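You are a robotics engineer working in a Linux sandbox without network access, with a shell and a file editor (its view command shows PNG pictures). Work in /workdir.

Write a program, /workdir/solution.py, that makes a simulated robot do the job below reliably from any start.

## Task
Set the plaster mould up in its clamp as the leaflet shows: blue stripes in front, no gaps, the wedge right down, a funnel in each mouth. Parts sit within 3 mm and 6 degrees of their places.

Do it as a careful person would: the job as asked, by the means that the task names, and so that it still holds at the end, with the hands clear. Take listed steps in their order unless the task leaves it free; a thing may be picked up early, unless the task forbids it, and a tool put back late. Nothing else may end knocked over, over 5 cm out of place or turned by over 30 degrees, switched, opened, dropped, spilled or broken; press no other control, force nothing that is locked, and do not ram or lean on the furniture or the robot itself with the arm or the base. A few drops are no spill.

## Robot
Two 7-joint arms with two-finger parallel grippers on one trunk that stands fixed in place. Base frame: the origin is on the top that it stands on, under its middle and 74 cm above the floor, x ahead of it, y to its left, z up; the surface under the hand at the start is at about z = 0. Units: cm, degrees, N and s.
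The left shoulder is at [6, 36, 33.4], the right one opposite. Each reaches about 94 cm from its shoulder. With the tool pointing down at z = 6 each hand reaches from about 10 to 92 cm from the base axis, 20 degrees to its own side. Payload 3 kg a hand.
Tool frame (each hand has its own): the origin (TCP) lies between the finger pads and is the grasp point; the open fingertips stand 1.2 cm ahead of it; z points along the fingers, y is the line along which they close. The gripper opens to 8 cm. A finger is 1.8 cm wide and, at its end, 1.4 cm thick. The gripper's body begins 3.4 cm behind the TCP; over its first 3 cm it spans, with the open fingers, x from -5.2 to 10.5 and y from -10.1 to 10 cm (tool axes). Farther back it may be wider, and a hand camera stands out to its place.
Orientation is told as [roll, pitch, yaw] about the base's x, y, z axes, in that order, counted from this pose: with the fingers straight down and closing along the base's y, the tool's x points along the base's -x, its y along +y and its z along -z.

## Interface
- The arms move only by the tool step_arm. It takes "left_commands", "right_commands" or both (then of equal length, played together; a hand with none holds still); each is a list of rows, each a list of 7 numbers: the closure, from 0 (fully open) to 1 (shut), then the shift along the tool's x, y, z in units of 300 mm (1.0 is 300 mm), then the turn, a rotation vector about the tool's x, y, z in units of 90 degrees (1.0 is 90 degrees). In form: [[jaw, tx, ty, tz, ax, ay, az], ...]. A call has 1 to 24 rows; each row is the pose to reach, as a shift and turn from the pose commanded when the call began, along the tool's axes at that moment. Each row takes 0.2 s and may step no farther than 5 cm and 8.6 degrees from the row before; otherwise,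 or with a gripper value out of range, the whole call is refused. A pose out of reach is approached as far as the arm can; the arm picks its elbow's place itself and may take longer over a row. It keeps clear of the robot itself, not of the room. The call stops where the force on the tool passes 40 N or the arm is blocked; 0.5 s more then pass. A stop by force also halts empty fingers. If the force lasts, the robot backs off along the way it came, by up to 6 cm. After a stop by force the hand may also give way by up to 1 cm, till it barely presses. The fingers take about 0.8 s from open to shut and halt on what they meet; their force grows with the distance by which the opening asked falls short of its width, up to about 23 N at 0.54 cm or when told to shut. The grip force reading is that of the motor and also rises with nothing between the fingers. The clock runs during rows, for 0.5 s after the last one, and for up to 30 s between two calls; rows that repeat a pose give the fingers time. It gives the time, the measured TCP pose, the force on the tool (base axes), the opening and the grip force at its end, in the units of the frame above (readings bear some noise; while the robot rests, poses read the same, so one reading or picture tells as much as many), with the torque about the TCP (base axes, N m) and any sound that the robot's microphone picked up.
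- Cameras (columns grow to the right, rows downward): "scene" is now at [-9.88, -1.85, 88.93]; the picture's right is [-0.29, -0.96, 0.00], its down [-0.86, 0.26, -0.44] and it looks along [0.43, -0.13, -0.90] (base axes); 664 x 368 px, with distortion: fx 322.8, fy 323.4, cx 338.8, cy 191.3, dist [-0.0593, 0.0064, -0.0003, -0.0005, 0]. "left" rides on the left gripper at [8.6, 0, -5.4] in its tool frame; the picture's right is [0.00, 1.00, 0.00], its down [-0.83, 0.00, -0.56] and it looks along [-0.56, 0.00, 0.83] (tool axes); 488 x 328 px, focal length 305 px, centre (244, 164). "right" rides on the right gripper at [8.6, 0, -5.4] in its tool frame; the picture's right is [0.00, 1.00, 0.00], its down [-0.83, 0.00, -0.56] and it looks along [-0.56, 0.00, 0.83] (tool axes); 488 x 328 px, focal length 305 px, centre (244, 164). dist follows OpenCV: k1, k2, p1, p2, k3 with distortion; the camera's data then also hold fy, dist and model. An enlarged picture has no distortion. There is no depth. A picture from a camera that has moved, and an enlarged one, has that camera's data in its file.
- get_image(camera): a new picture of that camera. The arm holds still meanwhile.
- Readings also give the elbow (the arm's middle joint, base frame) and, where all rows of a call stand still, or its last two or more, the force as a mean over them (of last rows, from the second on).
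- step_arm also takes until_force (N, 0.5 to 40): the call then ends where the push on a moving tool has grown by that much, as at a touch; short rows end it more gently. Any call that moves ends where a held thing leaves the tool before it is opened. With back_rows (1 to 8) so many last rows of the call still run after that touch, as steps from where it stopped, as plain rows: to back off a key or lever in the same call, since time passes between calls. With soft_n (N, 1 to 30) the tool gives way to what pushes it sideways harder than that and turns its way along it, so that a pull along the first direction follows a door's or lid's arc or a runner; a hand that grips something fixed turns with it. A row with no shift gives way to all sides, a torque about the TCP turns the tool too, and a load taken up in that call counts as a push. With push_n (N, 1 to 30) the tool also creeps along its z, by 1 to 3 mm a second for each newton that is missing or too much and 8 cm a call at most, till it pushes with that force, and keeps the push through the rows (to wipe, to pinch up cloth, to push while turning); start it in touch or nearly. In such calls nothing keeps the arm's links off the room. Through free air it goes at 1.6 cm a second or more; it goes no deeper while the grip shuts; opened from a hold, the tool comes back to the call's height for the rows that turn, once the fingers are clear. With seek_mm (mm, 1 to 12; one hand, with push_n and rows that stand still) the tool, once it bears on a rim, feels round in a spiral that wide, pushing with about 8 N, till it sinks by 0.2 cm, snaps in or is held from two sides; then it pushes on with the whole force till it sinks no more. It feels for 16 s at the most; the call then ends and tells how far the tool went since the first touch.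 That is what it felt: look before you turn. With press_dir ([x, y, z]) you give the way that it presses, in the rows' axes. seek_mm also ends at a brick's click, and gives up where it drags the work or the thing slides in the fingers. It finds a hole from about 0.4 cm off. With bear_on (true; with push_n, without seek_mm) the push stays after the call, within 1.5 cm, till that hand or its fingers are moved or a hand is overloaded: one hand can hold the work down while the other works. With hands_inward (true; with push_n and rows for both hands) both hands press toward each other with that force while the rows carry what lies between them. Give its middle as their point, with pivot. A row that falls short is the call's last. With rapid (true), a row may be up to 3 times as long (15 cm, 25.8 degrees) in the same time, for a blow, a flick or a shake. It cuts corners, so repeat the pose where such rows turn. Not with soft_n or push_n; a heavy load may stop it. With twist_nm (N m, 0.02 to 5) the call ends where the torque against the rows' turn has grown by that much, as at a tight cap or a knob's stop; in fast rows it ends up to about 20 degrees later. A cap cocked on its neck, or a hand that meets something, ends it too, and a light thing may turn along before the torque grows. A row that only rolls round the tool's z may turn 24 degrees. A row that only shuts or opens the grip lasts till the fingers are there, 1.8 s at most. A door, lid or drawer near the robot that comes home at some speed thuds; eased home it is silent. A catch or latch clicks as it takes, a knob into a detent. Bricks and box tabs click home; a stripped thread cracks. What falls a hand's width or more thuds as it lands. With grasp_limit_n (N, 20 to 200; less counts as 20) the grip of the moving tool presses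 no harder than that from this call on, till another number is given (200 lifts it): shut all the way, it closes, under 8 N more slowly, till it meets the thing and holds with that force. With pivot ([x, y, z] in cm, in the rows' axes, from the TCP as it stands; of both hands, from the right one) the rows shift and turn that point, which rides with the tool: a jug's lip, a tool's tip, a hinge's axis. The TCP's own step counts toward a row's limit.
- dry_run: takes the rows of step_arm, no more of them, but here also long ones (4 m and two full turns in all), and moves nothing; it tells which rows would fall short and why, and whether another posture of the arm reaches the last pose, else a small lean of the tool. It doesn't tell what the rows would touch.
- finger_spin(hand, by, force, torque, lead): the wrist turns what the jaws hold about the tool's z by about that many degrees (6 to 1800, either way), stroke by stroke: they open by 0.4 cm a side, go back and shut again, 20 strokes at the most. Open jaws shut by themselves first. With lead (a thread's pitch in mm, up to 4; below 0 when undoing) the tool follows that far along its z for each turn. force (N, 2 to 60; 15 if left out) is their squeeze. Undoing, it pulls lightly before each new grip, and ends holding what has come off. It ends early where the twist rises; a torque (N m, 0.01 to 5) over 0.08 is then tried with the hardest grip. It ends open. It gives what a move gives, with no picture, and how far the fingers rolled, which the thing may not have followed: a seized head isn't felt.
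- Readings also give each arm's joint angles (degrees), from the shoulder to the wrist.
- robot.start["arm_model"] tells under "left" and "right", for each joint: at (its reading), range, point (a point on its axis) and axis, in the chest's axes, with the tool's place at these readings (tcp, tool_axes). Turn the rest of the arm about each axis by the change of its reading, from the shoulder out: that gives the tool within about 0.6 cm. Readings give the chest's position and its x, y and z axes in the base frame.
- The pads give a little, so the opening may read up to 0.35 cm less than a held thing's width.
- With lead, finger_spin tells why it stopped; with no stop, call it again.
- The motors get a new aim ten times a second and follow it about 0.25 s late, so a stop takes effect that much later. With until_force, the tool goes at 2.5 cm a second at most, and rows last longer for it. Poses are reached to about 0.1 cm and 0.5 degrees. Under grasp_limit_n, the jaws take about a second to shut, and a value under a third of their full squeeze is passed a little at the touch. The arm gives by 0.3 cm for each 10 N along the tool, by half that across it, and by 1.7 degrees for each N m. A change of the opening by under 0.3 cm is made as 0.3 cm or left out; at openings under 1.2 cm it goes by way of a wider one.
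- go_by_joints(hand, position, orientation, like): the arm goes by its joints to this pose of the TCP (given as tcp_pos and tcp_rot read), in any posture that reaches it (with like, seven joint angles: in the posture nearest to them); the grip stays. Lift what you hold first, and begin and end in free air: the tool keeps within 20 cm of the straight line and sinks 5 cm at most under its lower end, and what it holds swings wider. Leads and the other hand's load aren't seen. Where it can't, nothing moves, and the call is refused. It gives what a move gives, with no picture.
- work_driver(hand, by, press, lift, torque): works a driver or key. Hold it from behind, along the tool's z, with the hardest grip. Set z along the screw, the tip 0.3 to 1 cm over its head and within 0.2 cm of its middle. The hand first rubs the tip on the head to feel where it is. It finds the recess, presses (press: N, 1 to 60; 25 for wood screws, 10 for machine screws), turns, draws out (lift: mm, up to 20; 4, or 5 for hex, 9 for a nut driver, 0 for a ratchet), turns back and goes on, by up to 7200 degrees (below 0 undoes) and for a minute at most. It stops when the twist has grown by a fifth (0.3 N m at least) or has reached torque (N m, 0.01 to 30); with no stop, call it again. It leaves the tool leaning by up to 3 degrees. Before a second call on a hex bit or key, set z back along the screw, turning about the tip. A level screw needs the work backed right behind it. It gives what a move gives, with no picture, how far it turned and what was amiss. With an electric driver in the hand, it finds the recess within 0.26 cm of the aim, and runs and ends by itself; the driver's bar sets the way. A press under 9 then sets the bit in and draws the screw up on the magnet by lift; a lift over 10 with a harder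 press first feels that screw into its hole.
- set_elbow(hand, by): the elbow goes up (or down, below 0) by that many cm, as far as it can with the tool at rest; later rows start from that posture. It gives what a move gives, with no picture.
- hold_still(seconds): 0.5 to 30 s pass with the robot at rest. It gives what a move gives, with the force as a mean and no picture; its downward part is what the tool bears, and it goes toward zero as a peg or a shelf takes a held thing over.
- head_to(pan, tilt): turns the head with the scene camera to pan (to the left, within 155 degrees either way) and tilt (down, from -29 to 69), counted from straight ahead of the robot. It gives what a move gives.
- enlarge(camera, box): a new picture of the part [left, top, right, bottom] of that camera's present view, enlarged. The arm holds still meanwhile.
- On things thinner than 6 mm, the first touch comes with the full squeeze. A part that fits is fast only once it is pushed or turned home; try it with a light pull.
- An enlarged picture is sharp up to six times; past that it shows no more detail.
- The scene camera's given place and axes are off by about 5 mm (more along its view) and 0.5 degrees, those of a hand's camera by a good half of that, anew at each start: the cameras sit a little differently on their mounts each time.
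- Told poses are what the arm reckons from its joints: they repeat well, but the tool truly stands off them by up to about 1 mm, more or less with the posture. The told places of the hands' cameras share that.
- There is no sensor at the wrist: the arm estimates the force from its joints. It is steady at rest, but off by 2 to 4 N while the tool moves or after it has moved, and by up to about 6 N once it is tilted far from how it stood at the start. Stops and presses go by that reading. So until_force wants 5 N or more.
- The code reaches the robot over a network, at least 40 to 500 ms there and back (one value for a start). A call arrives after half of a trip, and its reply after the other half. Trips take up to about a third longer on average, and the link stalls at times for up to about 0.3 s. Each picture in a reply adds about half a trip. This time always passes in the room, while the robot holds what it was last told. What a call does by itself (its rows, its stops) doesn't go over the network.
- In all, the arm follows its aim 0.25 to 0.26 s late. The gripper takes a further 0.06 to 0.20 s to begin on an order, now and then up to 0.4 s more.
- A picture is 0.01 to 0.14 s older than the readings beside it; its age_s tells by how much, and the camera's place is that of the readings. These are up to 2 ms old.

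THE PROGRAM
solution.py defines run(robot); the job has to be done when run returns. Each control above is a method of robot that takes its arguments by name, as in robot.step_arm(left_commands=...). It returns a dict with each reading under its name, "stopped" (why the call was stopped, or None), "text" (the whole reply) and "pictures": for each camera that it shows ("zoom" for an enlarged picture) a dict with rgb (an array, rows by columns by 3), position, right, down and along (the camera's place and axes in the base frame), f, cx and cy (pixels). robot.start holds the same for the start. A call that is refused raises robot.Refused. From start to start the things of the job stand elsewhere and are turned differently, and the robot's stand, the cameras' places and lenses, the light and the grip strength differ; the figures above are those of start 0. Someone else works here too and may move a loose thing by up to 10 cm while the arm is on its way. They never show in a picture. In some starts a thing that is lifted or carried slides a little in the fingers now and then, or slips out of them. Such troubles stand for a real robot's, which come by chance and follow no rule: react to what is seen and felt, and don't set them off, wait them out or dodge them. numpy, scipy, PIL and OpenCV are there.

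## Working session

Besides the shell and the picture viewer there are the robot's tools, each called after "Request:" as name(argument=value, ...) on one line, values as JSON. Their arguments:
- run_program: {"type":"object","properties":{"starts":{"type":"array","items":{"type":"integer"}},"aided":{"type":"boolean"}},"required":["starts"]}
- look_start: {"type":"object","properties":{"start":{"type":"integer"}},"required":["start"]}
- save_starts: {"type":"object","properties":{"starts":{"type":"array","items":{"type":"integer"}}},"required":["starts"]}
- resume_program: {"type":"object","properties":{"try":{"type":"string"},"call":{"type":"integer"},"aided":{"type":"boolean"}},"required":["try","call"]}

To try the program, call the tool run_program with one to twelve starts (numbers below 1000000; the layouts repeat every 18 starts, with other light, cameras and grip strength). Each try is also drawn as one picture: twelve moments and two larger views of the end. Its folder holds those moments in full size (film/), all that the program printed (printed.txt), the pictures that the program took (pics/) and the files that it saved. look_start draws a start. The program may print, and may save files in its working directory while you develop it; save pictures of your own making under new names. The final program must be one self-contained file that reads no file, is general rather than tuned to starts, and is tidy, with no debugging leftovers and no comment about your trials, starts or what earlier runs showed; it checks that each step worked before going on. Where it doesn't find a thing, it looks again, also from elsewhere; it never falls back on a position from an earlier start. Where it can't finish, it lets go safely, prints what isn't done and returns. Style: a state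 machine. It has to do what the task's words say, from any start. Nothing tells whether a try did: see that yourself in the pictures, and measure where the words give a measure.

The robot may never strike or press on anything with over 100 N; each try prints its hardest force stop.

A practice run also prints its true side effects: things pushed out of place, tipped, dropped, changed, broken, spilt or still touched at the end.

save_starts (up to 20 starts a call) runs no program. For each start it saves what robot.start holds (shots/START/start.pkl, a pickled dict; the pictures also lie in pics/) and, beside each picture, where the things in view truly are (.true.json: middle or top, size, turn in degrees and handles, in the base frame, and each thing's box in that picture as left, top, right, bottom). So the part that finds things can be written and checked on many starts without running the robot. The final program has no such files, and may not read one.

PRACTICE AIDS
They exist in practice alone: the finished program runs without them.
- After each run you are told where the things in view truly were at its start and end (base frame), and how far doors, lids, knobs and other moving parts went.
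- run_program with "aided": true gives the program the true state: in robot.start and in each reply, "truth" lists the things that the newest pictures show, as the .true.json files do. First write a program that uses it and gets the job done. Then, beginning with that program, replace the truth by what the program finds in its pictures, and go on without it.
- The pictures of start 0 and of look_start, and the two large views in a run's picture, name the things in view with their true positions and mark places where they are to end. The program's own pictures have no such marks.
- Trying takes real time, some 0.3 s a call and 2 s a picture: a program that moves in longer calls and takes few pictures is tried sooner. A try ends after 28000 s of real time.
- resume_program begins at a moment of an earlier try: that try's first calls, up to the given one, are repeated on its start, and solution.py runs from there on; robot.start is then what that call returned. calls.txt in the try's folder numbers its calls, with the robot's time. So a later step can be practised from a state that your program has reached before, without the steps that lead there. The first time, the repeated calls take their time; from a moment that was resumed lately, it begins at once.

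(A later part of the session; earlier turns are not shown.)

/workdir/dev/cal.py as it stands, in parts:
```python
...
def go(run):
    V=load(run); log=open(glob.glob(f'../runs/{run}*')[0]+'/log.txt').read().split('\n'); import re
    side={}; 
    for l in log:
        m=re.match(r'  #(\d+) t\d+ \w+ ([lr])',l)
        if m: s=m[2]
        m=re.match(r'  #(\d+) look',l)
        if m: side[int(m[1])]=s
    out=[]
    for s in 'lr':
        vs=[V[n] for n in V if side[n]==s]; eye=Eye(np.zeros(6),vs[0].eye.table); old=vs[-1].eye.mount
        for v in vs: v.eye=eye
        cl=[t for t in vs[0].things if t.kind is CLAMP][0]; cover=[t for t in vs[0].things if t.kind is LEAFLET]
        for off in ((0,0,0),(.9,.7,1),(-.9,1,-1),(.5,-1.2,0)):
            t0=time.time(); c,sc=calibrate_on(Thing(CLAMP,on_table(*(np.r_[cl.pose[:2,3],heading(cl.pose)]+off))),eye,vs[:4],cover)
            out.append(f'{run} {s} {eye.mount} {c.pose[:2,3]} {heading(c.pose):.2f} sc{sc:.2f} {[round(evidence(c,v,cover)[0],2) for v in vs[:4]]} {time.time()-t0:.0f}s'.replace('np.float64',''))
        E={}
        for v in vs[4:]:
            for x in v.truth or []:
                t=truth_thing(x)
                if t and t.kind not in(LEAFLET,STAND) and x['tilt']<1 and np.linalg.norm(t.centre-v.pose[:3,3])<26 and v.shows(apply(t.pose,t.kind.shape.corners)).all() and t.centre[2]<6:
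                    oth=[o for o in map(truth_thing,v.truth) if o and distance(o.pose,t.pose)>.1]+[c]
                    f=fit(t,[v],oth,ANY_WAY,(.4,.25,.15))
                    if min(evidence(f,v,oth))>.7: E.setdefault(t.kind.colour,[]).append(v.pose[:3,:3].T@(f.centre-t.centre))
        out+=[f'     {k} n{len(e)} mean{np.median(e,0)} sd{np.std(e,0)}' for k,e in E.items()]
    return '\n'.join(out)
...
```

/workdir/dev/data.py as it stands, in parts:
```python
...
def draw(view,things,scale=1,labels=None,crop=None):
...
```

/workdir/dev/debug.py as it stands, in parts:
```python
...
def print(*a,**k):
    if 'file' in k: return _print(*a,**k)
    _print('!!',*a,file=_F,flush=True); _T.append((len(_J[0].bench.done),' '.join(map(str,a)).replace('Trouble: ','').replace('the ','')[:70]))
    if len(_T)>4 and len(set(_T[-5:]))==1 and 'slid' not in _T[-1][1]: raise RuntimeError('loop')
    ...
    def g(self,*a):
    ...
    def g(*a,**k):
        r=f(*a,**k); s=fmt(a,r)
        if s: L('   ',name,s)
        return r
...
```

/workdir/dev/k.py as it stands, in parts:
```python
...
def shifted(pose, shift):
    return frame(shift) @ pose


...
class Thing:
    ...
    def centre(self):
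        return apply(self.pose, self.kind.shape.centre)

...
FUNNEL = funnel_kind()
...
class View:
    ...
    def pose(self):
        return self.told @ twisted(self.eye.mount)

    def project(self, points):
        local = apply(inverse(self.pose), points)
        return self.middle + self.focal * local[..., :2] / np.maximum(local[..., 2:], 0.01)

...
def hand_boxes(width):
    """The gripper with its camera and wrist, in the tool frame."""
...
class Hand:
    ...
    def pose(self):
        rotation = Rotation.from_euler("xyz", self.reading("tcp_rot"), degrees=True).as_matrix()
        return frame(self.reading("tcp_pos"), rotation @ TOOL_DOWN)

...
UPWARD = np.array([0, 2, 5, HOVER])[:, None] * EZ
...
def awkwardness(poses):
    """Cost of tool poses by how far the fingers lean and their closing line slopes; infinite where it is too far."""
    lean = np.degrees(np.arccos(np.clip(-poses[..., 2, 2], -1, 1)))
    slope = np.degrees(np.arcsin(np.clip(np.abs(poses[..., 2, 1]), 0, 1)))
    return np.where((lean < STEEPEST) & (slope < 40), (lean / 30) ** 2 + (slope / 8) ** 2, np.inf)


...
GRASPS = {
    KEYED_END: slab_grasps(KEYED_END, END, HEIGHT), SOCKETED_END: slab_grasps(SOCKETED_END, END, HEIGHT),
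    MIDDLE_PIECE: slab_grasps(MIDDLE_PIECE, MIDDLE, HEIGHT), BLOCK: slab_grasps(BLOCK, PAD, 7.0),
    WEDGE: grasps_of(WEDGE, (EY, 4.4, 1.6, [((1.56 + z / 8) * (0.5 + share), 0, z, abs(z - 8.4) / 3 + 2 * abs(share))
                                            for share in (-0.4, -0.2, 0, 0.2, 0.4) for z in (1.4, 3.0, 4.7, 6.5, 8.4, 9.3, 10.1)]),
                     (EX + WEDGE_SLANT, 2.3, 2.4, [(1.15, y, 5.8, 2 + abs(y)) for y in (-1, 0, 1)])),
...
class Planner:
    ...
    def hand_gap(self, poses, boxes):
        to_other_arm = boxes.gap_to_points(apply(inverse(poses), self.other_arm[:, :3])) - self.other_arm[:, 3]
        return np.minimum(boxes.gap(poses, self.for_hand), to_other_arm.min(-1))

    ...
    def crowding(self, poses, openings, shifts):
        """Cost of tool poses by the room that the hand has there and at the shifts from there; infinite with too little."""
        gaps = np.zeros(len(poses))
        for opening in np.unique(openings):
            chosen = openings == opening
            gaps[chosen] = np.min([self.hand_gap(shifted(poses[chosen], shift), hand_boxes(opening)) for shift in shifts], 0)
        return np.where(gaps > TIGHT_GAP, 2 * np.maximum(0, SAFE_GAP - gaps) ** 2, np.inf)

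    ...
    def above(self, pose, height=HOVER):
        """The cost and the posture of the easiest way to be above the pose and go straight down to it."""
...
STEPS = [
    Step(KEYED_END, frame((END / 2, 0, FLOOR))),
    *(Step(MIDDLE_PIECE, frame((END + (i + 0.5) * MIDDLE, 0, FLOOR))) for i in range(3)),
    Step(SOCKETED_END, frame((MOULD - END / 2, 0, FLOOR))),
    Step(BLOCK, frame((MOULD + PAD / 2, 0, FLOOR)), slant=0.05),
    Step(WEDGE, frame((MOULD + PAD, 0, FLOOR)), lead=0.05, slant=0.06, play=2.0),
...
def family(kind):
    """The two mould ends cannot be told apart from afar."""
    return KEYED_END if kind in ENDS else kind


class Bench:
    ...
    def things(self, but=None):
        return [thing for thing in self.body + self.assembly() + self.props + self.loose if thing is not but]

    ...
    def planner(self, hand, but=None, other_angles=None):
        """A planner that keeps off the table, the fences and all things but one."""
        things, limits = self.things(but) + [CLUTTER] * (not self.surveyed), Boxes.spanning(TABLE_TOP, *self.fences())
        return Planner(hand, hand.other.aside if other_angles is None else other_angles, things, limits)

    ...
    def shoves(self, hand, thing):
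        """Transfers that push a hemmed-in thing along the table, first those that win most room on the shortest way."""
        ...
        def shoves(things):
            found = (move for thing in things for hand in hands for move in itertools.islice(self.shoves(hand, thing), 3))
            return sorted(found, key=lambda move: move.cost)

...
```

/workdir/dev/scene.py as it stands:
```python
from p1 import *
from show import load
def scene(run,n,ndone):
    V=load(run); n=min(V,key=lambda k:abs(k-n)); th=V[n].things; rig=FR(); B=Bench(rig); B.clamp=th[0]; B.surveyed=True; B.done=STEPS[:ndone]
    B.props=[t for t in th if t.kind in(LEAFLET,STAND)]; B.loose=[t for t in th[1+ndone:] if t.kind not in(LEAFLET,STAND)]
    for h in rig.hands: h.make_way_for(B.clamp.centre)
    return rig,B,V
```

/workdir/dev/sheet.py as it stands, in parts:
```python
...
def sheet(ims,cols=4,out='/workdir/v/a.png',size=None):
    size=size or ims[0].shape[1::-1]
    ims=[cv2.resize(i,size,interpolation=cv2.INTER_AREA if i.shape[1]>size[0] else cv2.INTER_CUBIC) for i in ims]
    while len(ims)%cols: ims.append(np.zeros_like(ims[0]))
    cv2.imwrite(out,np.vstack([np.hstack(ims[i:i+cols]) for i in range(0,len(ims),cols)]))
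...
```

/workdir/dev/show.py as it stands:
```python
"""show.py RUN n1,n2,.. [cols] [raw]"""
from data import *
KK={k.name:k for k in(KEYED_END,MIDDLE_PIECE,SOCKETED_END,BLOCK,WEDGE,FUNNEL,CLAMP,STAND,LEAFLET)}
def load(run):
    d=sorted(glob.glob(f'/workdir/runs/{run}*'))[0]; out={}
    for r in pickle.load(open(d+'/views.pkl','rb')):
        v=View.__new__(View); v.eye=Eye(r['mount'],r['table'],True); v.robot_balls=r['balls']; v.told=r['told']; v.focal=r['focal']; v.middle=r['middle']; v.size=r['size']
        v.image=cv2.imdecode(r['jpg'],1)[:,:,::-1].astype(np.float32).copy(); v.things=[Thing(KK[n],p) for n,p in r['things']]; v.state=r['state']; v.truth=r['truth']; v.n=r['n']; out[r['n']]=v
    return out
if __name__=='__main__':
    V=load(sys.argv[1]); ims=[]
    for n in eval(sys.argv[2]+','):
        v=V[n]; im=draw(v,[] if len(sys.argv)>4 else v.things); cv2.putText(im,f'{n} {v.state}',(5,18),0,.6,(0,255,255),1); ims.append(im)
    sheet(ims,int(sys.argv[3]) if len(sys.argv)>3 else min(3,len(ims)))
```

Request:
run_program(starts=[37,38,39,41,42,43,44,45,46,76], aided=true)

```text
start 37: the program ran to its end; ended at 1422 s after 739 calls; force stops 0; side effects: none; picture: runs/023_start37/film.png
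truly, at the start (base frame, cm): keyed mould end middle [15.5, -5.4, 3.9], turned 35.0 degrees; middle mould piece middle [31.7, -32.9, 3.9], turned 130.0 degrees; middle mould piece middle [35.4, 22.2, 3.9], turned 25.0 degrees; middle mould piece middle [40.0, -37.0, 3.9], turned 99.0 degrees; socketed mould end middle [20.2, 26.0, 3.9], turned -2.0 degrees; pressure block middle [50.0, -34.8, 3.5], turned 111.0 degrees; red wedge middle [25.3, -24.0, 0.8], turned -178.0 degrees; slip funnel middle [25.8, 11.7, 2.0], turned 5.0 degrees; slip funnel middle [27.5, -2.1, 2.9], turned -90.0 degrees; slip funnel middle [27.5, -6.7, 2.9], turned -90.0 degrees; slip funnel middle [27.5, -11.3, 2.9], turned -90.0 degrees; leaflet middle [55.8, -4.1, 13.3], turned -85.0 degrees
truly, at the end (base frame, cm): keyed mould end middle [39.5, 3.9, 5.1], turned -90.0 degrees; middle mould piece middle [39.4, -3.9, 5.1], turned -90.0 degrees; middle mould piece middle [39.5, 0.3, 5.1], turned -90.0 degrees; middle mould piece middle [39.4, -8.1, 5.1], turned -90.0 degrees; socketed mould end middle [39.5, -11.5, 5.1], turned -90.0 degrees; pressure block middle [39.5, -14.0, 4.7], turned 90.0 degrees; red wedge middle [39.4, -16.5, 6.4], turned -90.0 degrees; slip funnel middle [39.5, 2.6, 9.7], turned 8.0 degrees; slip funnel middle [39.4, -5.8, 9.7], turned 30.0 degrees; slip funnel middle [39.4, -10.1, 9.7], turned -156.0 degrees; slip funnel middle [39.5, -1.6, 9.7], turned 26.0 degrees
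calls 739 done 11 troubles 3 moves 16 real 2146s 445MB |0:keyed mould end slipped from jaws.x1 |5:pressure block slipped from jaws.x2

start 38: the program ran to its end; ended at 1044 s after 530 calls; force stops 0; side effects: none; picture: runs/023_start38/film.png
truly, at the start (base frame, cm): keyed mould end middle [24.8, 24.3, 3.9], turned -155.0 degrees; middle mould piece middle [17.5, -21.7, 3.9], turned 170.0 degrees; middle mould piece middle [27.3, 33.1, 3.9], turned 73.0 degrees; middle mould piece middle [44.4, -31.9, 3.9], turned -137.0 degrees; socketed mould end middle [46.1, 20.3, 3.9], turned -1.0 degrees; pressure block middle [45.4, -1.7, 3.5], turned -11.0 degrees; red wedge middle [30.6, -8.5, 5.7], turned -69.0 degrees; slip funnel middle [23.9, 9.2, 2.9], turned -69.0 degrees; slip funnel middle [25.5, 4.9, 2.9], turned -69.0 degrees; slip funnel middle [27.1, 0.6, 2.9], turned -69.0 degrees; slip funnel middle [28.8, -3.7, 2.9], turned -69.0 degrees; leaflet middle [61.0, 6.6, 13.3], turned -87.0 degrees; middle fountain dish middle [48.5, 64.5, 1.3], turned -90.0 degrees; large fountain dish middle [34.5, 59.5, 1.3], turned -90.0 degrees
truly, at the end (base frame, cm): keyed mould end middle [39.5, 13.9, 5.1], turned -90.0 degrees; middle mould piece middle [39.5, 1.9, 5.1], turned -91.0 degrees; middle mould piece middle [39.5, 6.1, 5.1], turned -90.0 degrees; middle mould piece middle [39.5, 10.3, 5.1], turned -90.0 degrees; socketed mould end middle [49.1, -4.2, 3.9], turned 141.0 degrees; pressure block middle [39.3, -26.8, 2.8], turned -1.0 degrees; red wedge middle [30.6, -8.5, 5.7], turned -69.0 degrees; slip funnel middle [23.9, 9.2, 2.9], turned -69.0 degrees; slip funnel middle [25.5, 4.9, 2.9], turned -69.0 degrees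; slip funnel middle [27.1, 0.6, 2.9], turned -69.0 degrees; slip funnel middle [28.8, -3.7, 2.9], turned -69.0 degrees; leaflet middle [61.3, 6.6, 13.3], turned -87.0 degrees; funnel stand middle [27.2, 0.5, 1.1], turned -69.0 degrees
LOOP
calls 530 done 4 troubles 6 moves 7 real 1487s 445MB |4:socketed mould end slipped from jaws.x1 |4:pressure block slipped from jaws.x1 |4:there is no way to take socketed mould end.x5

start 39: the program ran to its end; ended at 3272 s after 1556 calls; force stops 0; side effects: none; picture: runs/023_start39/film.png
truly, at the start (base frame, cm): keyed mould end middle [24.3, 22.0, 3.9], turned -33.0 degrees; middle mould piece middle [32.6, -29.0, 3.9], turned 159.0 degrees; middle mould piece middle [44.4, 24.0, 3.9], turned 49.0 degrees; middle mould piece middle [45.5, -43.9, 3.9], turned -77.0 degrees; socketed mould end middle [40.9, 9.8, 3.9], turned 60.0 degrees; pressure block middle [49.6, -6.3, 3.5], turned -5.0 degrees; red wedge middle [27.5, -21.4, 5.7], turned -90.0 degrees; slip funnel middle [23.6, 5.6, 2.0], turned 39.0 degrees; slip funnel middle [27.5, -7.1, 2.9], turned -90.0 degrees; slip funnel middle [27.5, -11.7, 2.9], turned -90.0 degrees; slip funnel middle [27.5, -16.3, 2.9], turned -90.0 degrees; leaflet middle [62.9, -6.7, 13.3], turned -88.0 degrees; funnel stand middle [27.5, -11.7, 1.1], turned -90.0 degrees; middle fountain dish middle [48.5, 49.5, 1.3], turned -90.0 degrees
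truly, at the end (base frame, cm): keyed mould end middle [23.8, 21.0, 1.7], turned 137.0 degrees; middle mould piece middle [32.6, -29.0, 3.9], turned 159.0 degrees; middle mould piece middle [44.4, 24.0, 3.9], turned 49.0 degrees; middle mould piece middle [45.5, -43.9, 3.9], turned -77.0 degrees; socketed mould end middle [40.9, 9.8, 3.9], turned 60.0 degrees; pressure block middle [49.7, -6.4, 3.5], turned -5.0 degrees; red wedge middle [27.5, -21.4, 5.7], turned -90.0 degrees; slip funnel middle [23.6, 5.6, 2.0], turned 39.0 degrees; slip funnel middle [27.5, -7.1, 2.9], turned -90.0 degrees; slip funnel middle [27.5, -11.7, 2.9], turned -90.0 degrees; slip funnel middle [27.5, -16.3, 2.9], turned -90.0 degrees
calls 1556 done 0 troubles 6 moves 41 real 4553s 445MB |0:keyed mould end slipped from jaws.x3 |0:no keyed mould end is to be seen.x1 |0:keyed mould end is not where it was seen.x2 |0:Not done: keyed mould end, middle mould piece, middle mould piece, midx1

start 41: the program ran to its end; ended at 1765 s after 833 calls; force stops 1, the hardest at 40 N; side effects: none; picture: runs/023_start41/film.png
truly, at the start (base frame, cm): keyed mould end middle [45.9, 19.8, 3.9], turned -180.0 degrees; middle mould piece middle [16.8, -8.2, 3.9], turned -42.0 degrees; middle mould piece middle [49.7, 4.3, 3.9], turned -170.0 degrees; middle mould piece middle [47.7, -27.5, 3.9], turned -60.0 degrees; socketed mould end middle [49.6, -6.3, 3.9], turned 42.0 degrees; pressure block middle [38.4, -37.9, 3.5], turned 58.0 degrees; red wedge middle [30.8, -25.4, 0.8], turned 138.0 degrees; slip funnel middle [31.2, 11.3, 2.9], turned -96.0 degrees; slip funnel middle [30.7, 6.7, 2.9], turned -96.0 degrees; slip funnel middle [30.2, 2.1, 2.9], turned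 -96.0 degrees; slip funnel middle [29.7, -2.4, 2.9], turned -96.0 degrees; leaflet middle [64.3, 1.6, 13.3], turned -91.0 degrees
truly, at the end (base frame, cm): keyed mould end middle [39.4, 3.9, 5.1], turned -90.0 degrees; middle mould piece middle [39.5, 0.3, 5.1], turned -90.0 degrees; middle mould piece middle [39.5, -8.1, 5.1], turned -90.0 degrees; middle mould piece middle [39.6, -3.9, 5.1], turned -90.0 degrees; socketed mould end middle [39.5, -11.5, 5.1], turned -91.0 degrees; pressure block middle [39.5, -14.0, 4.7], turned -91.0 degrees; red wedge middle [39.5, -16.5, 6.4], turned -90.0 degrees; slip funnel middle [39.5, 2.7, 9.7], turned 116.0 degrees; slip funnel middle [39.5, -1.5, 9.7], turned -139.0 degrees; slip funnel middle [39.6, -5.8, 9.7], turned -41.0 degrees; slip funnel middle [39.6, -10.0, 9.7], turned -168.0 degrees
calls 833 done 11 troubles 4 moves 19 real 2292s 470MB |2:middle mould piece slipped from jaws.x1 |2:middle mould piece has been moved.x1 |3:socketed mould end slipped from jaws.x1 |4:socketed mould end slipped from jaws.x1

start 42: the program ran to its end; ended at 1367 s after 759 calls; force stops 0; side effects: none; picture: runs/023_start42/film.png
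truly, at the start (base frame, cm): keyed mould end middle [33.1, 15.3, 3.9], turned 29.0 degrees; middle mould piece middle [16.5, -17.9, 3.9], turned 76.0 degrees; middle mould piece middle [44.9, 28.7, 3.9], turned 30.0 degrees; middle mould piece middle [31.5, -35.2, 3.9], turned 13.0 degrees; socketed mould end middle [34.7, 25.7, 3.9], turned -151.0 degrees; pressure block middle [24.2, -46.4, 3.5], turned 152.0 degrees; red wedge middle [26.8, -24.4, 0.8], turned 52.0 degrees; slip funnel middle [24.9, 5.2, 2.9], turned -77.0 degrees; slip funnel middle [26.0, 0.7, 2.9], turned -77.0 degrees; slip funnel middle [27.0, -3.8, 2.9], turned -77.0 degrees; slip funnel middle [28.1, -8.3, 2.9], turned -77.0 degrees; leaflet middle [61.5, -18.4, 13.3], turned -100.0 degrees; large fountain dish middle [34.5, 49.5, 1.3], turned -90.0 degrees; middle fountain dish middle [48.5, 54.5, 1.3], turned -90.0 degrees
truly, at the end (base frame, cm): keyed mould end middle [39.4, 3.9, 5.1], turned -90.0 degrees; middle mould piece middle [39.4, -8.1, 5.1], turned -90.0 degrees; middle mould piece middle [39.5, 0.3, 5.1], turned -90.0 degrees; middle mould piece middle [39.5, -3.9, 5.1], turned -90.0 degrees; socketed mould end middle [39.5, -11.5, 5.1], turned -90.0 degrees; pressure block middle [39.5, -14.0, 4.7], turned 90.0 degrees; red wedge middle [39.5, -16.5, 6.4], turned -90.0 degrees; slip funnel middle [39.5, -10.1, 9.7], turned 34.0 degrees; slip funnel middle [39.4, -1.6, 9.7], turned -119.0 degrees; slip funnel middle [39.5, 2.7, 9.7], turned -70.0 degrees; slip funnel middle [39.4, -5.8, 9.7], turned 15.0 degrees
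calls 759 done 11 troubles 4 moves 17 real 1998s 445MB |1:middle mould piece slipped from jaws.x1 |3:middle mould piece slipped from jaws.x1 |6:wedge has been moved.x1 |6:wedge slipped from jaws.x1

start 43: the program ran to its end; ended at 1372 s after 712 calls; force stops 0; side effects: none; picture: runs/023_start43/film.png
truly, at the start (base frame, cm): keyed mould end middle [36.8, 12.5, 3.9], turned -173.0 degrees; middle mould piece middle [24.5, -3.4, 3.9], turned 9.0 degrees; middle mould piece middle [48.4, 4.0, 3.9], turned 44.0 degrees; middle mould piece middle [20.2, -38.8, 3.9], turned -8.0 degrees; socketed mould end middle [28.5, 24.8, 3.9], turned -97.0 degrees; pressure block middle [50.1, -26.0, 3.5], turned -106.0 degrees; red wedge middle [30.9, -35.0, 5.7], turned -87.0 degrees; slip funnel middle [29.6, 9.4, 2.0], turned -25.0 degrees; slip funnel middle [30.3, -20.8, 2.9], turned -87.0 degrees; slip funnel middle [30.5, -25.4, 2.9], turned -87.0 degrees; slip funnel middle [30.7, -30.0, 2.9], turned -87.0 degrees; leaflet middle [64.8, -7.2, 13.3], turned -90.0 degrees; funnel stand middle [30.5, -25.4, 1.1], turned -87.0 degrees
truly, at the end (base frame, cm): keyed mould end middle [39.5, -1.0, 5.1], turned -90.0 degrees; middle mould piece middle [39.5, -4.7, 5.1], turned -90.0 degrees; middle mould piece middle [39.5, -8.9, 5.1], turned -90.0 degrees; middle mould piece middle [39.5, -13.1, 5.1], turned -90.0 degrees; socketed mould end middle [39.5, -16.6, 5.1], turned -90.0 degrees; pressure block middle [39.5, -19.1, 4.7], turned -90.0 degrees; red wedge middle [39.6, -21.5, 6.4], turned -90.0 degrees; slip funnel middle [39.5, -15.1, 9.7], turned 58.0 degrees; slip funnel middle [39.5, -2.5, 9.7], turned -74.0 degrees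; slip funnel middle [39.5, -6.7, 9.7], turned -79.0 degrees; slip funnel middle [39.5, -10.9, 9.7], turned -7.0 degrees
calls 712 done 11 troubles 3 moves 16 real 1961s 445MB |0:keyed mould end slipped from jaws.x1 |3:middle mould piece slipped from jaws.x2

start 44: the program ran to its end; ended at 1341 s after 667 calls; force stops 0; side effects: none; picture: runs/023_start44/film.png
truly, at the start (base frame, cm): keyed mould end middle [20.6, -4.9, 3.9], turned 175.0 degrees; middle mould piece middle [28.7, -30.6, 3.9], turned 82.0 degrees; middle mould piece middle [21.1, 8.6, 3.9], turned 108.0 degrees; middle mould piece middle [44.2, -36.5, 3.9], turned 40.0 degrees; socketed mould end middle [50.6, -7.3, 3.9], turned -179.0 degrees; pressure block middle [18.9, -15.7, 3.5], turned 4.0 degrees; red wedge middle [26.1, -19.7, 3.0], turned 106.0 degrees; slip funnel middle [29.5, 0.9, 2.9], turned -95.0 degrees; slip funnel middle [29.1, -3.7, 2.9], turned -95.0 degrees; slip funnel middle [28.7, -8.3, 2.9], turned -95.0 degrees; slip funnel middle [28.5, -12.8, 2.9], turned -96.0 degrees; leaflet middle [65.2, -9.2, 13.3], turned -90.0 degrees; funnel stand middle [28.7, -8.3, 1.1], turned -95.0 degrees
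truly, at the end (base frame, cm): keyed mould end middle [39.5, 4.0, 5.1], turned -90.0 degrees; middle mould piece middle [39.5, 0.4, 5.1], turned -90.0 degrees; middle mould piece middle [39.5, -3.9, 5.1], turned -90.0 degrees; middle mould piece middle [39.5, -8.1, 5.1], turned -90.0 degrees; socketed mould end middle [39.5, -11.5, 5.1], turned -90.0 degrees; pressure block middle [33.0, -24.1, 1.0], turned 0.0 degrees; red wedge middle [25.6, -19.8, 3.0], turned 106.0 degrees; slip funnel middle [29.5, 0.9, 2.9], turned -95.0 degrees; slip funnel middle [29.1, -3.7, 2.9], turned -95.0 degrees; slip funnel middle [28.7, -8.3, 2.9], turned -95.0 degrees; slip funnel middle [28.4, -12.8, 2.9], turned -96.0 degrees; funnel stand middle [28.7, -8.3, 1.1], turned -95.0 degrees; leaflet middle [65.2, -9.2, 13.3], turned -90.0 degrees
LOOP
calls 667 done 5 troubles 7 moves 9 real 2401s 445MB |3:middle mould piece has been moved.x1 |4:socketed mould end slipped from jaws.x1 |5:pressure block slipped from jaws.x1 |5:there is no way to take pressure block.x5

start 45: the program ran to its end; ended at 1686 s after 920 calls; force stops 0; side effects: none; picture: runs/023_start45/film.png
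truly, at the start (base frame, cm): keyed mould end middle [35.6, 12.7, 3.9], turned 36.0 degrees; middle mould piece middle [37.2, -34.4, 3.9], turned -2.0 degrees; middle mould piece middle [31.4, 20.8, 3.9], turned 114.0 degrees; middle mould piece middle [41.6, -20.2, 3.9], turned 3.0 degrees; socketed mould end middle [29.0, 3.9, 3.9], turned 100.0 degrees; pressure block middle [27.4, -34.9, 3.5], turned -158.0 degrees; red wedge middle [26.4, -24.0, 5.7], turned -78.0 degrees; slip funnel middle [21.3, 5.1, 2.0], turned -179.0 degrees; slip funnel middle [23.5, -10.0, 2.9], turned -78.0 degrees; slip funnel middle [24.4, -14.5, 2.9], turned -78.0 degrees; slip funnel middle [25.4, -19.0, 2.9], turned -78.0 degrees; leaflet middle [55.8, -2.9, 13.3], turned -91.0 degrees; funnel stand middle [24.4, -14.5, 1.1], turned -78.0 degrees; middle fountain dish middle [43.5, 49.5, 1.3], turned -90.0 degrees
truly, at the end (base frame, cm): keyed mould end middle [34.5, -1.1, 5.1], turned -90.0 degrees; middle mould piece middle [34.6, -4.7, 5.1], turned -90.0 degrees; middle mould piece middle [34.6, -8.9, 5.1], turned -90.0 degrees; middle mould piece middle [42.8, -9.8, 2.8], turned 168.0 degrees; socketed mould end middle [29.0, 3.9, 3.9], turned 100.0 degrees; pressure block middle [27.4, -34.9, 3.5], turned -158.0 degrees; red wedge middle [26.4, -24.0, 5.7], turned -78.0 degrees; slip funnel middle [21.3, 5.1, 2.0], turned -179.0 degrees; slip funnel middle [23.5, -10.0, 2.9], turned -78.0 degrees; slip funnel middle [24.4, -14.5, 2.9], turned -78.0 degrees; slip funnel middle [25.4, -19.0, 2.9], turned -78.0 degrees; leaflet middle [55.8, -2.9, 13.3], turned -91.0 degrees; funnel stand middle [24.4, -14.5, 1.1], turned -78.0 degrees
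LOOP
calls 920 done 3 troubles 11 moves 10 real 2810s 445MB |1:middle mould piece slipped from jaws.x3 |1:middle mould piece does not go down into its place.x2 |0:middle mould piece is not where it was seen.x1 |0:keyed mould end slipped from jaws.x1 |3:there is no way to take middle mould piece.x5

start 46: the program ran to its end; ended at 1558 s after 894 calls; force stops 0; side effects: none; picture: runs/023_start46/film.png
truly, at the start (base frame, cm): keyed mould end middle [20.6, 21.5, 3.9], turned 164.0 degrees; middle mould piece middle [36.1, -27.9, 3.9], turned 103.0 degrees; middle mould piece middle [29.6, 20.4, 3.9], turned -140.0 degrees; middle mould piece middle [46.8, -25.2, 3.9], turned 160.0 degrees; socketed mould end middle [38.2, 21.1, 3.9], turned -163.0 degrees; pressure block middle [23.9, -27.8, 3.5], turned -109.0 degrees; red wedge middle [26.1, -15.6, 5.7], turned -76.0 degrees; slip funnel middle [21.4, 2.7, 2.9], turned -76.0 degrees; slip funnel middle [22.6, -1.8, 2.9], turned -76.0 degrees; slip funnel middle [23.7, -6.3, 2.9], turned -76.0 degrees; slip funnel middle [24.8, -10.7, 2.9], turned -76.0 degrees; leaflet middle [63.2, -2.5, 13.3], turned -92.0 degrees; middle fountain dish middle [48.5, 54.5, 1.3], turned -90.0 degrees; large fountain dish middle [34.5, 49.5, 1.3], turned -90.0 degrees
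truly, at the end (base frame, cm): keyed mould end middle [39.5, 3.9, 5.1], turned -90.0 degrees; middle mould piece middle [39.5, -8.1, 5.1], turned -90.0 degrees; middle mould piece middle [39.5, -3.9, 5.1], turned -90.0 degrees; middle mould piece middle [39.5, 0.3, 5.1], turned -90.0 degrees; socketed mould end middle [39.5, -11.5, 5.1], turned -90.0 degrees; pressure block middle [39.5, -14.0, 4.7], turned -90.0 degrees; red wedge middle [39.4, -16.5, 6.4], turned -90.0 degrees; slip funnel middle [39.5, -5.9, 9.7], turned 29.0 degrees; slip funnel middle [39.5, 2.5, 9.7], turned -89.0 degrees; slip funnel middle [39.4, -1.7, 9.7], turned 49.0 degrees; slip funnel middle [39.4, -10.1, 9.7], turned 29.0 degrees
calls 894 done 11 troubles 5 moves 20 real 2158s 445MB |1:middle mould piece slipped from jaws.x2 |2:middle mould piece slipped from jaws.x1 |3:hand met something on its way to middle mould piece.x1 |3:middle mould piece slipped from jaws.x1

start 76: the program ran to its end; ended at 752 s after 471 calls; force stops 0; side effects: none; picture: runs/023_start76/film.png
truly, at the start (base frame, cm): keyed mould end middle [45.1, -41.5, 3.9], turned 177.0 degrees; middle mould piece middle [20.3, -74.4, 3.9], turned 15.0 degrees; middle mould piece middle [12.6, -15.5, 3.9], turned 25.0 degrees; socketed mould end middle [50.1, -31.9, 3.9], turned -169.0 degrees; pressure block middle [40.9, -81.6, 3.5], turned -131.0 degrees; red wedge middle [38.5, -71.3, 0.8], turned -126.0 degrees; slip funnel middle [22.9, -29.7, 2.9], turned -76.0 degrees; slip funnel middle [24.1, -34.2, 2.9], turned -76.0 degrees; slip funnel middle [25.2, -38.6, 2.9], turned -76.0 degrees; slip funnel middle [26.4, -43.1, 2.9], turned -76.0 degrees; funnel stand middle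 [25.2, -38.7, 1.1], turned -76.0 degrees; leaflet middle [64.9, -44.1, 13.3], turned -91.0 degrees; middle fountain dish middle [48.5, 14.5, 1.3], turned -90.0 degrees; large fountain dish middle [34.5, 9.5, 1.3], turned -90.0 degrees
truly, at the end (base frame, cm): keyed mould end middle [28.9, -33.3, 3.9], turned -178.0 degrees; middle mould piece middle [12.6, -15.5, 3.9], turned 25.0 degrees; middle mould piece middle [10.9, -52.0, 3.9], turned 116.0 degrees; socketed mould end middle [50.1, -31.9, 3.9], turned -169.0 degrees; red wedge middle [38.5, -71.3, 0.8], turned -126.0 degrees; slip funnel middle [22.9, -29.7, 2.9], turned -76.0 degrees; slip funnel middle [24.1, -34.2, 2.9], turned -76.0 degrees; slip funnel middle [25.2, -38.6, 2.9], turned -76.0 degrees; slip funnel middle [26.4, -43.1, 2.9], turned -76.0 degrees; funnel stand middle [25.2, -38.7, 1.1], turned -76.0 degrees; leaflet middle [64.9, -44.1, 13.3], turned -91.0 degrees
LOOP
calls 471 done 0 troubles 9 moves 3 real 1351s 445MB |0:keyed mould end slipped from jaws.x2 |0:left camera does not make out clamp.x2 |0:keyed mould end does not come free.x1 |0:there is no way to take keyed mould end.x5
```

```bash
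cd /workdir; grep 'step[0-9]\|^!!\|DROP\|tumbled' runs/023_start39/log.txt | sed 's/  */ /g' | cut -c1-175 | awk 'NR<22 || NR>100' | head -34
```

```text
 2s step0 left keyed [-8.99 1.54 -0. ][ 0. -0. -30.5] final[40. -1.] cost1.8 grasp[0.5 0. 6.3] z[ 0. 0. -1.] x[-1. 0. 0.]
 5s step0 right keyed [-21.52 -15.16 -0. ][-0. -0. 56.4] final[40. -1.] cost2.1 grasp[0.5 0. 5.7] z[-0.09 0. -1. ] x[ 1. 0. -0.09]
 1s step0 right keyed [-21.64 -15.07 0.07][ 0.3 -0.1 57.1] final[40. -1.] cost2.2 grasp[0.5 0. 5.7] z[-0.17 0. -0.98] x[ 0.98 0. -0.17]
 DROP keyed [ 2.35 -0.79 11.03][-0.1 -0. 2.9]
!! Trouble: the keyed mould end slipped from the jaws.
 tumbled keyed mould end []
!! Trouble: no keyed mould end is to be seen.
 tumbled keyed mould end ['keyed [-0.28 14.13 4.96][ 89.1 -12.3 92.4]']
!! Trouble: the keyed mould end is not where it was seen.
 tumbled keyed mould end ['keyed [16.57 15.08 4.63][90.6 -8.6 92.2]']
!! Trouble: the keyed mould end is not where it was seen.
 tumbled keyed mould end ['keyed [-2.62 10.35 1.19][-0.4 40.6 95.3] ERR[-0.04 -0. 0.15] dyaw-1.3 keyed tilt140']
 39s step0 right keyed [-2.62 10.35 1.19][-0.4 40.6 95.3] aside[24. 21.] cost3.1 grasp[0. 0. 5.7] z[ 0.71 0. -0.71] x[-0.71 0. -0.71]
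 11s step0 right keyed [-3.2 15.55 6.99][179.7 40.4 96.3] aside[27. 24.] cost18.2 grasp[-0.5 0. 2.1] z[0.77 0. 0.64] x[-0.64 0. 0.77]
 46s step0 right keyed [-23.27 -12.4 1.74][-48.9 86.3 -94.1] aside[28. 21.] cost16.2 grasp[-0.5 0. 2.1] z[1. 0. 0.09] x[ 0.09 0. -1. ]
 DROP keyed [-22.74 -12.06 4.84][-41.2 87.7 -96.6]
!! Trouble: the keyed mould end slipped from the jaws.
 46s step0 right keyed [-18.11 -18.88 1.5 ][-134.2 90. -17.8] aside[24. 21.] cost8.5 grasp[-0.5 0. 5.7] z[ 0.71 0. -0.71] x[-0.71 0. -0.71]
 64s step0 right keyed [-21.69 -11.91 1.73][ -51.4 86.3 -114.1] aside[28. 21.] cost15.9 grasp[-0.5 0. 2.1] z[1. 0. 0.09] x[ 0.09 0. -1. ]
 DROP keyed [-20.74 -11.52 4.69][ -21.7 88.9 -104.2]
!! Trouble: the keyed mould end slipped from the jaws.
```

```bash
cd /workdir/dev && cat > s6.py <<'E'
from scene import *
def why(run,ndone,n=99999):
    rig,B,V=scene(run,n,ndone); st=STEPS[ndone]
    print(run,[(x.kind.name[:4],*x.centre.round(1).tolist()) for x in B.things()[3:] if x.kind is not FUNNEL][:1],[(x.kind.name[:4],*x.centre.round(1).tolist()) for x in B.props+B.loose if x.kind is not FUNNEL])
    return rig,B,V,st
def diag(rig,B,t):
    for h in rig.hands:
        P=B.planner(h,but=t); g=GRASPS[t.kind]; picks=t.pose@g.poses; c=g.costs+awkwardness(picks); u=np.flatnonzero(np.isfinite(c))
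        gp=np.min([P.hand_gap(shifted(picks[u],s),hand_boxes(7.6)) for s in UPWARD],0)
        cr=P.crowding(picks[u],g.openings[u],UPWARD); ok=u[np.isfinite(cr)]
        print('  ',h.side,t.kind.name,len(u),'free',len(ok),'gap',gp.max().round(2),'reach',sum(P.above(picks[i])[1] is not None for i in ok[:60]),'shoves',[(m.goal[:2,3].round().tolist(),round(m.cost,1)) for m in itertools.islice(B.shoves(h,t),2)])
if __name__=='__main__':
  ims=[]
  for run,nd in (('023_start38',4),('023_start44',5),('023_start45',3),('023_start76',0)):
    rig,B,V,st=why(run,nd)
    for t in B.loose:
        if family(t.kind) is family(st.kind): diag(rig,B,t); c=t.centre
    v=[v for v in V.values() if v.size[0]>1000][-1]; im=draw(v,B.props+B.loose); x,y=v.project(B.clamp.centre[None])[0].astype(int)
    ims.append(cv2.resize(im[max(0,y-230):y+230,max(0,x-350):x+350],(700,460)))
  sheet(ims,2)
E
python3 s6.py | sed 's/np.float64//g'
```

```text
023_start38 [('clam', 39.5, 3.9, 3.9)] [('leaf', 60.4, 7.1, 12.6), ('funn', 27.1, 0.6, 1.3), ('wedg', 30.5, -8.5, 5.7), ('sock', 49.2, -4.2, 4.0), ('pres', 39.4, -26.9, 2.8)]
   left socketed mould end 452 free 109 gap 1.89 reach 60 shoves []
   right socketed mould end 452 free 109 gap 1.89 reach 60 shoves []
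023_start44 [('clam', 39.6, -6.0, 4.0)] [('leaf', 64.5, -8.9, 12.8), ('funn', 28.6, -8.3, 1.1), ('wedg', 25.7, -19.7, 3.2), ('pres', 33.0, -24.0, 1.1)]
   left pressure block 781 free 0 gap 0.27 reach 0 shoves []
   right pressure block 781 free 0 gap 0.27 reach 0 shoves []
023_start45 [('clam', 34.5, -11.1, 3.9)] [('leaf', 54.5, -3.4, 12.5), ('funn', 24.3, -14.5, 1.0), ('sock', 28.8, 3.9, 3.9), ('pres', 27.3, -34.8, 3.5), ('wedg', 26.3, -24.0, 5.7), ('midd', 42.8, -9.8, 2.8)]
   left middle mould piece 274 free 0 gap -0.24 reach 0 shoves []
   right middle mould piece 274 free 0 gap -0.24 reach 0 shoves []
023_start76 [('clam', 39.5, -46.1, 3.8)] [('leaf', 63.8, -43.9, 13.2), ('funn', 25.0, -38.7, 0.9), ('midd', 20.1, -74.4, 3.9), ('midd', 11.0, -52.3, 3.9), ('wedg', 38.5, -71.1, 0.8), ('midd', 12.3, -15.6, 3.9), ('pres', 41.1, -81.6, 3.5), ('sock', 50.0, -31.9, 3.9), ('keye', 29.0, -33.3, 3.9)]
   left socketed mould end 904 free 487 gap 2.1 reach 47 shoves [([47.0, -35.0], (8.6)), ([54.0, -32.0], (8.8))]
   right socketed mould end 904 free 487 gap 2.1 reach 47 shoves [([53.0, -29.0], (7.6)), ([47.0, -35.0], (8.6))]
   left keyed mould end 452 free 88 gap 1.91 reach 32 shoves []
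   right keyed mould end 452 free 173 gap 2.1 reach 17 shoves []
```

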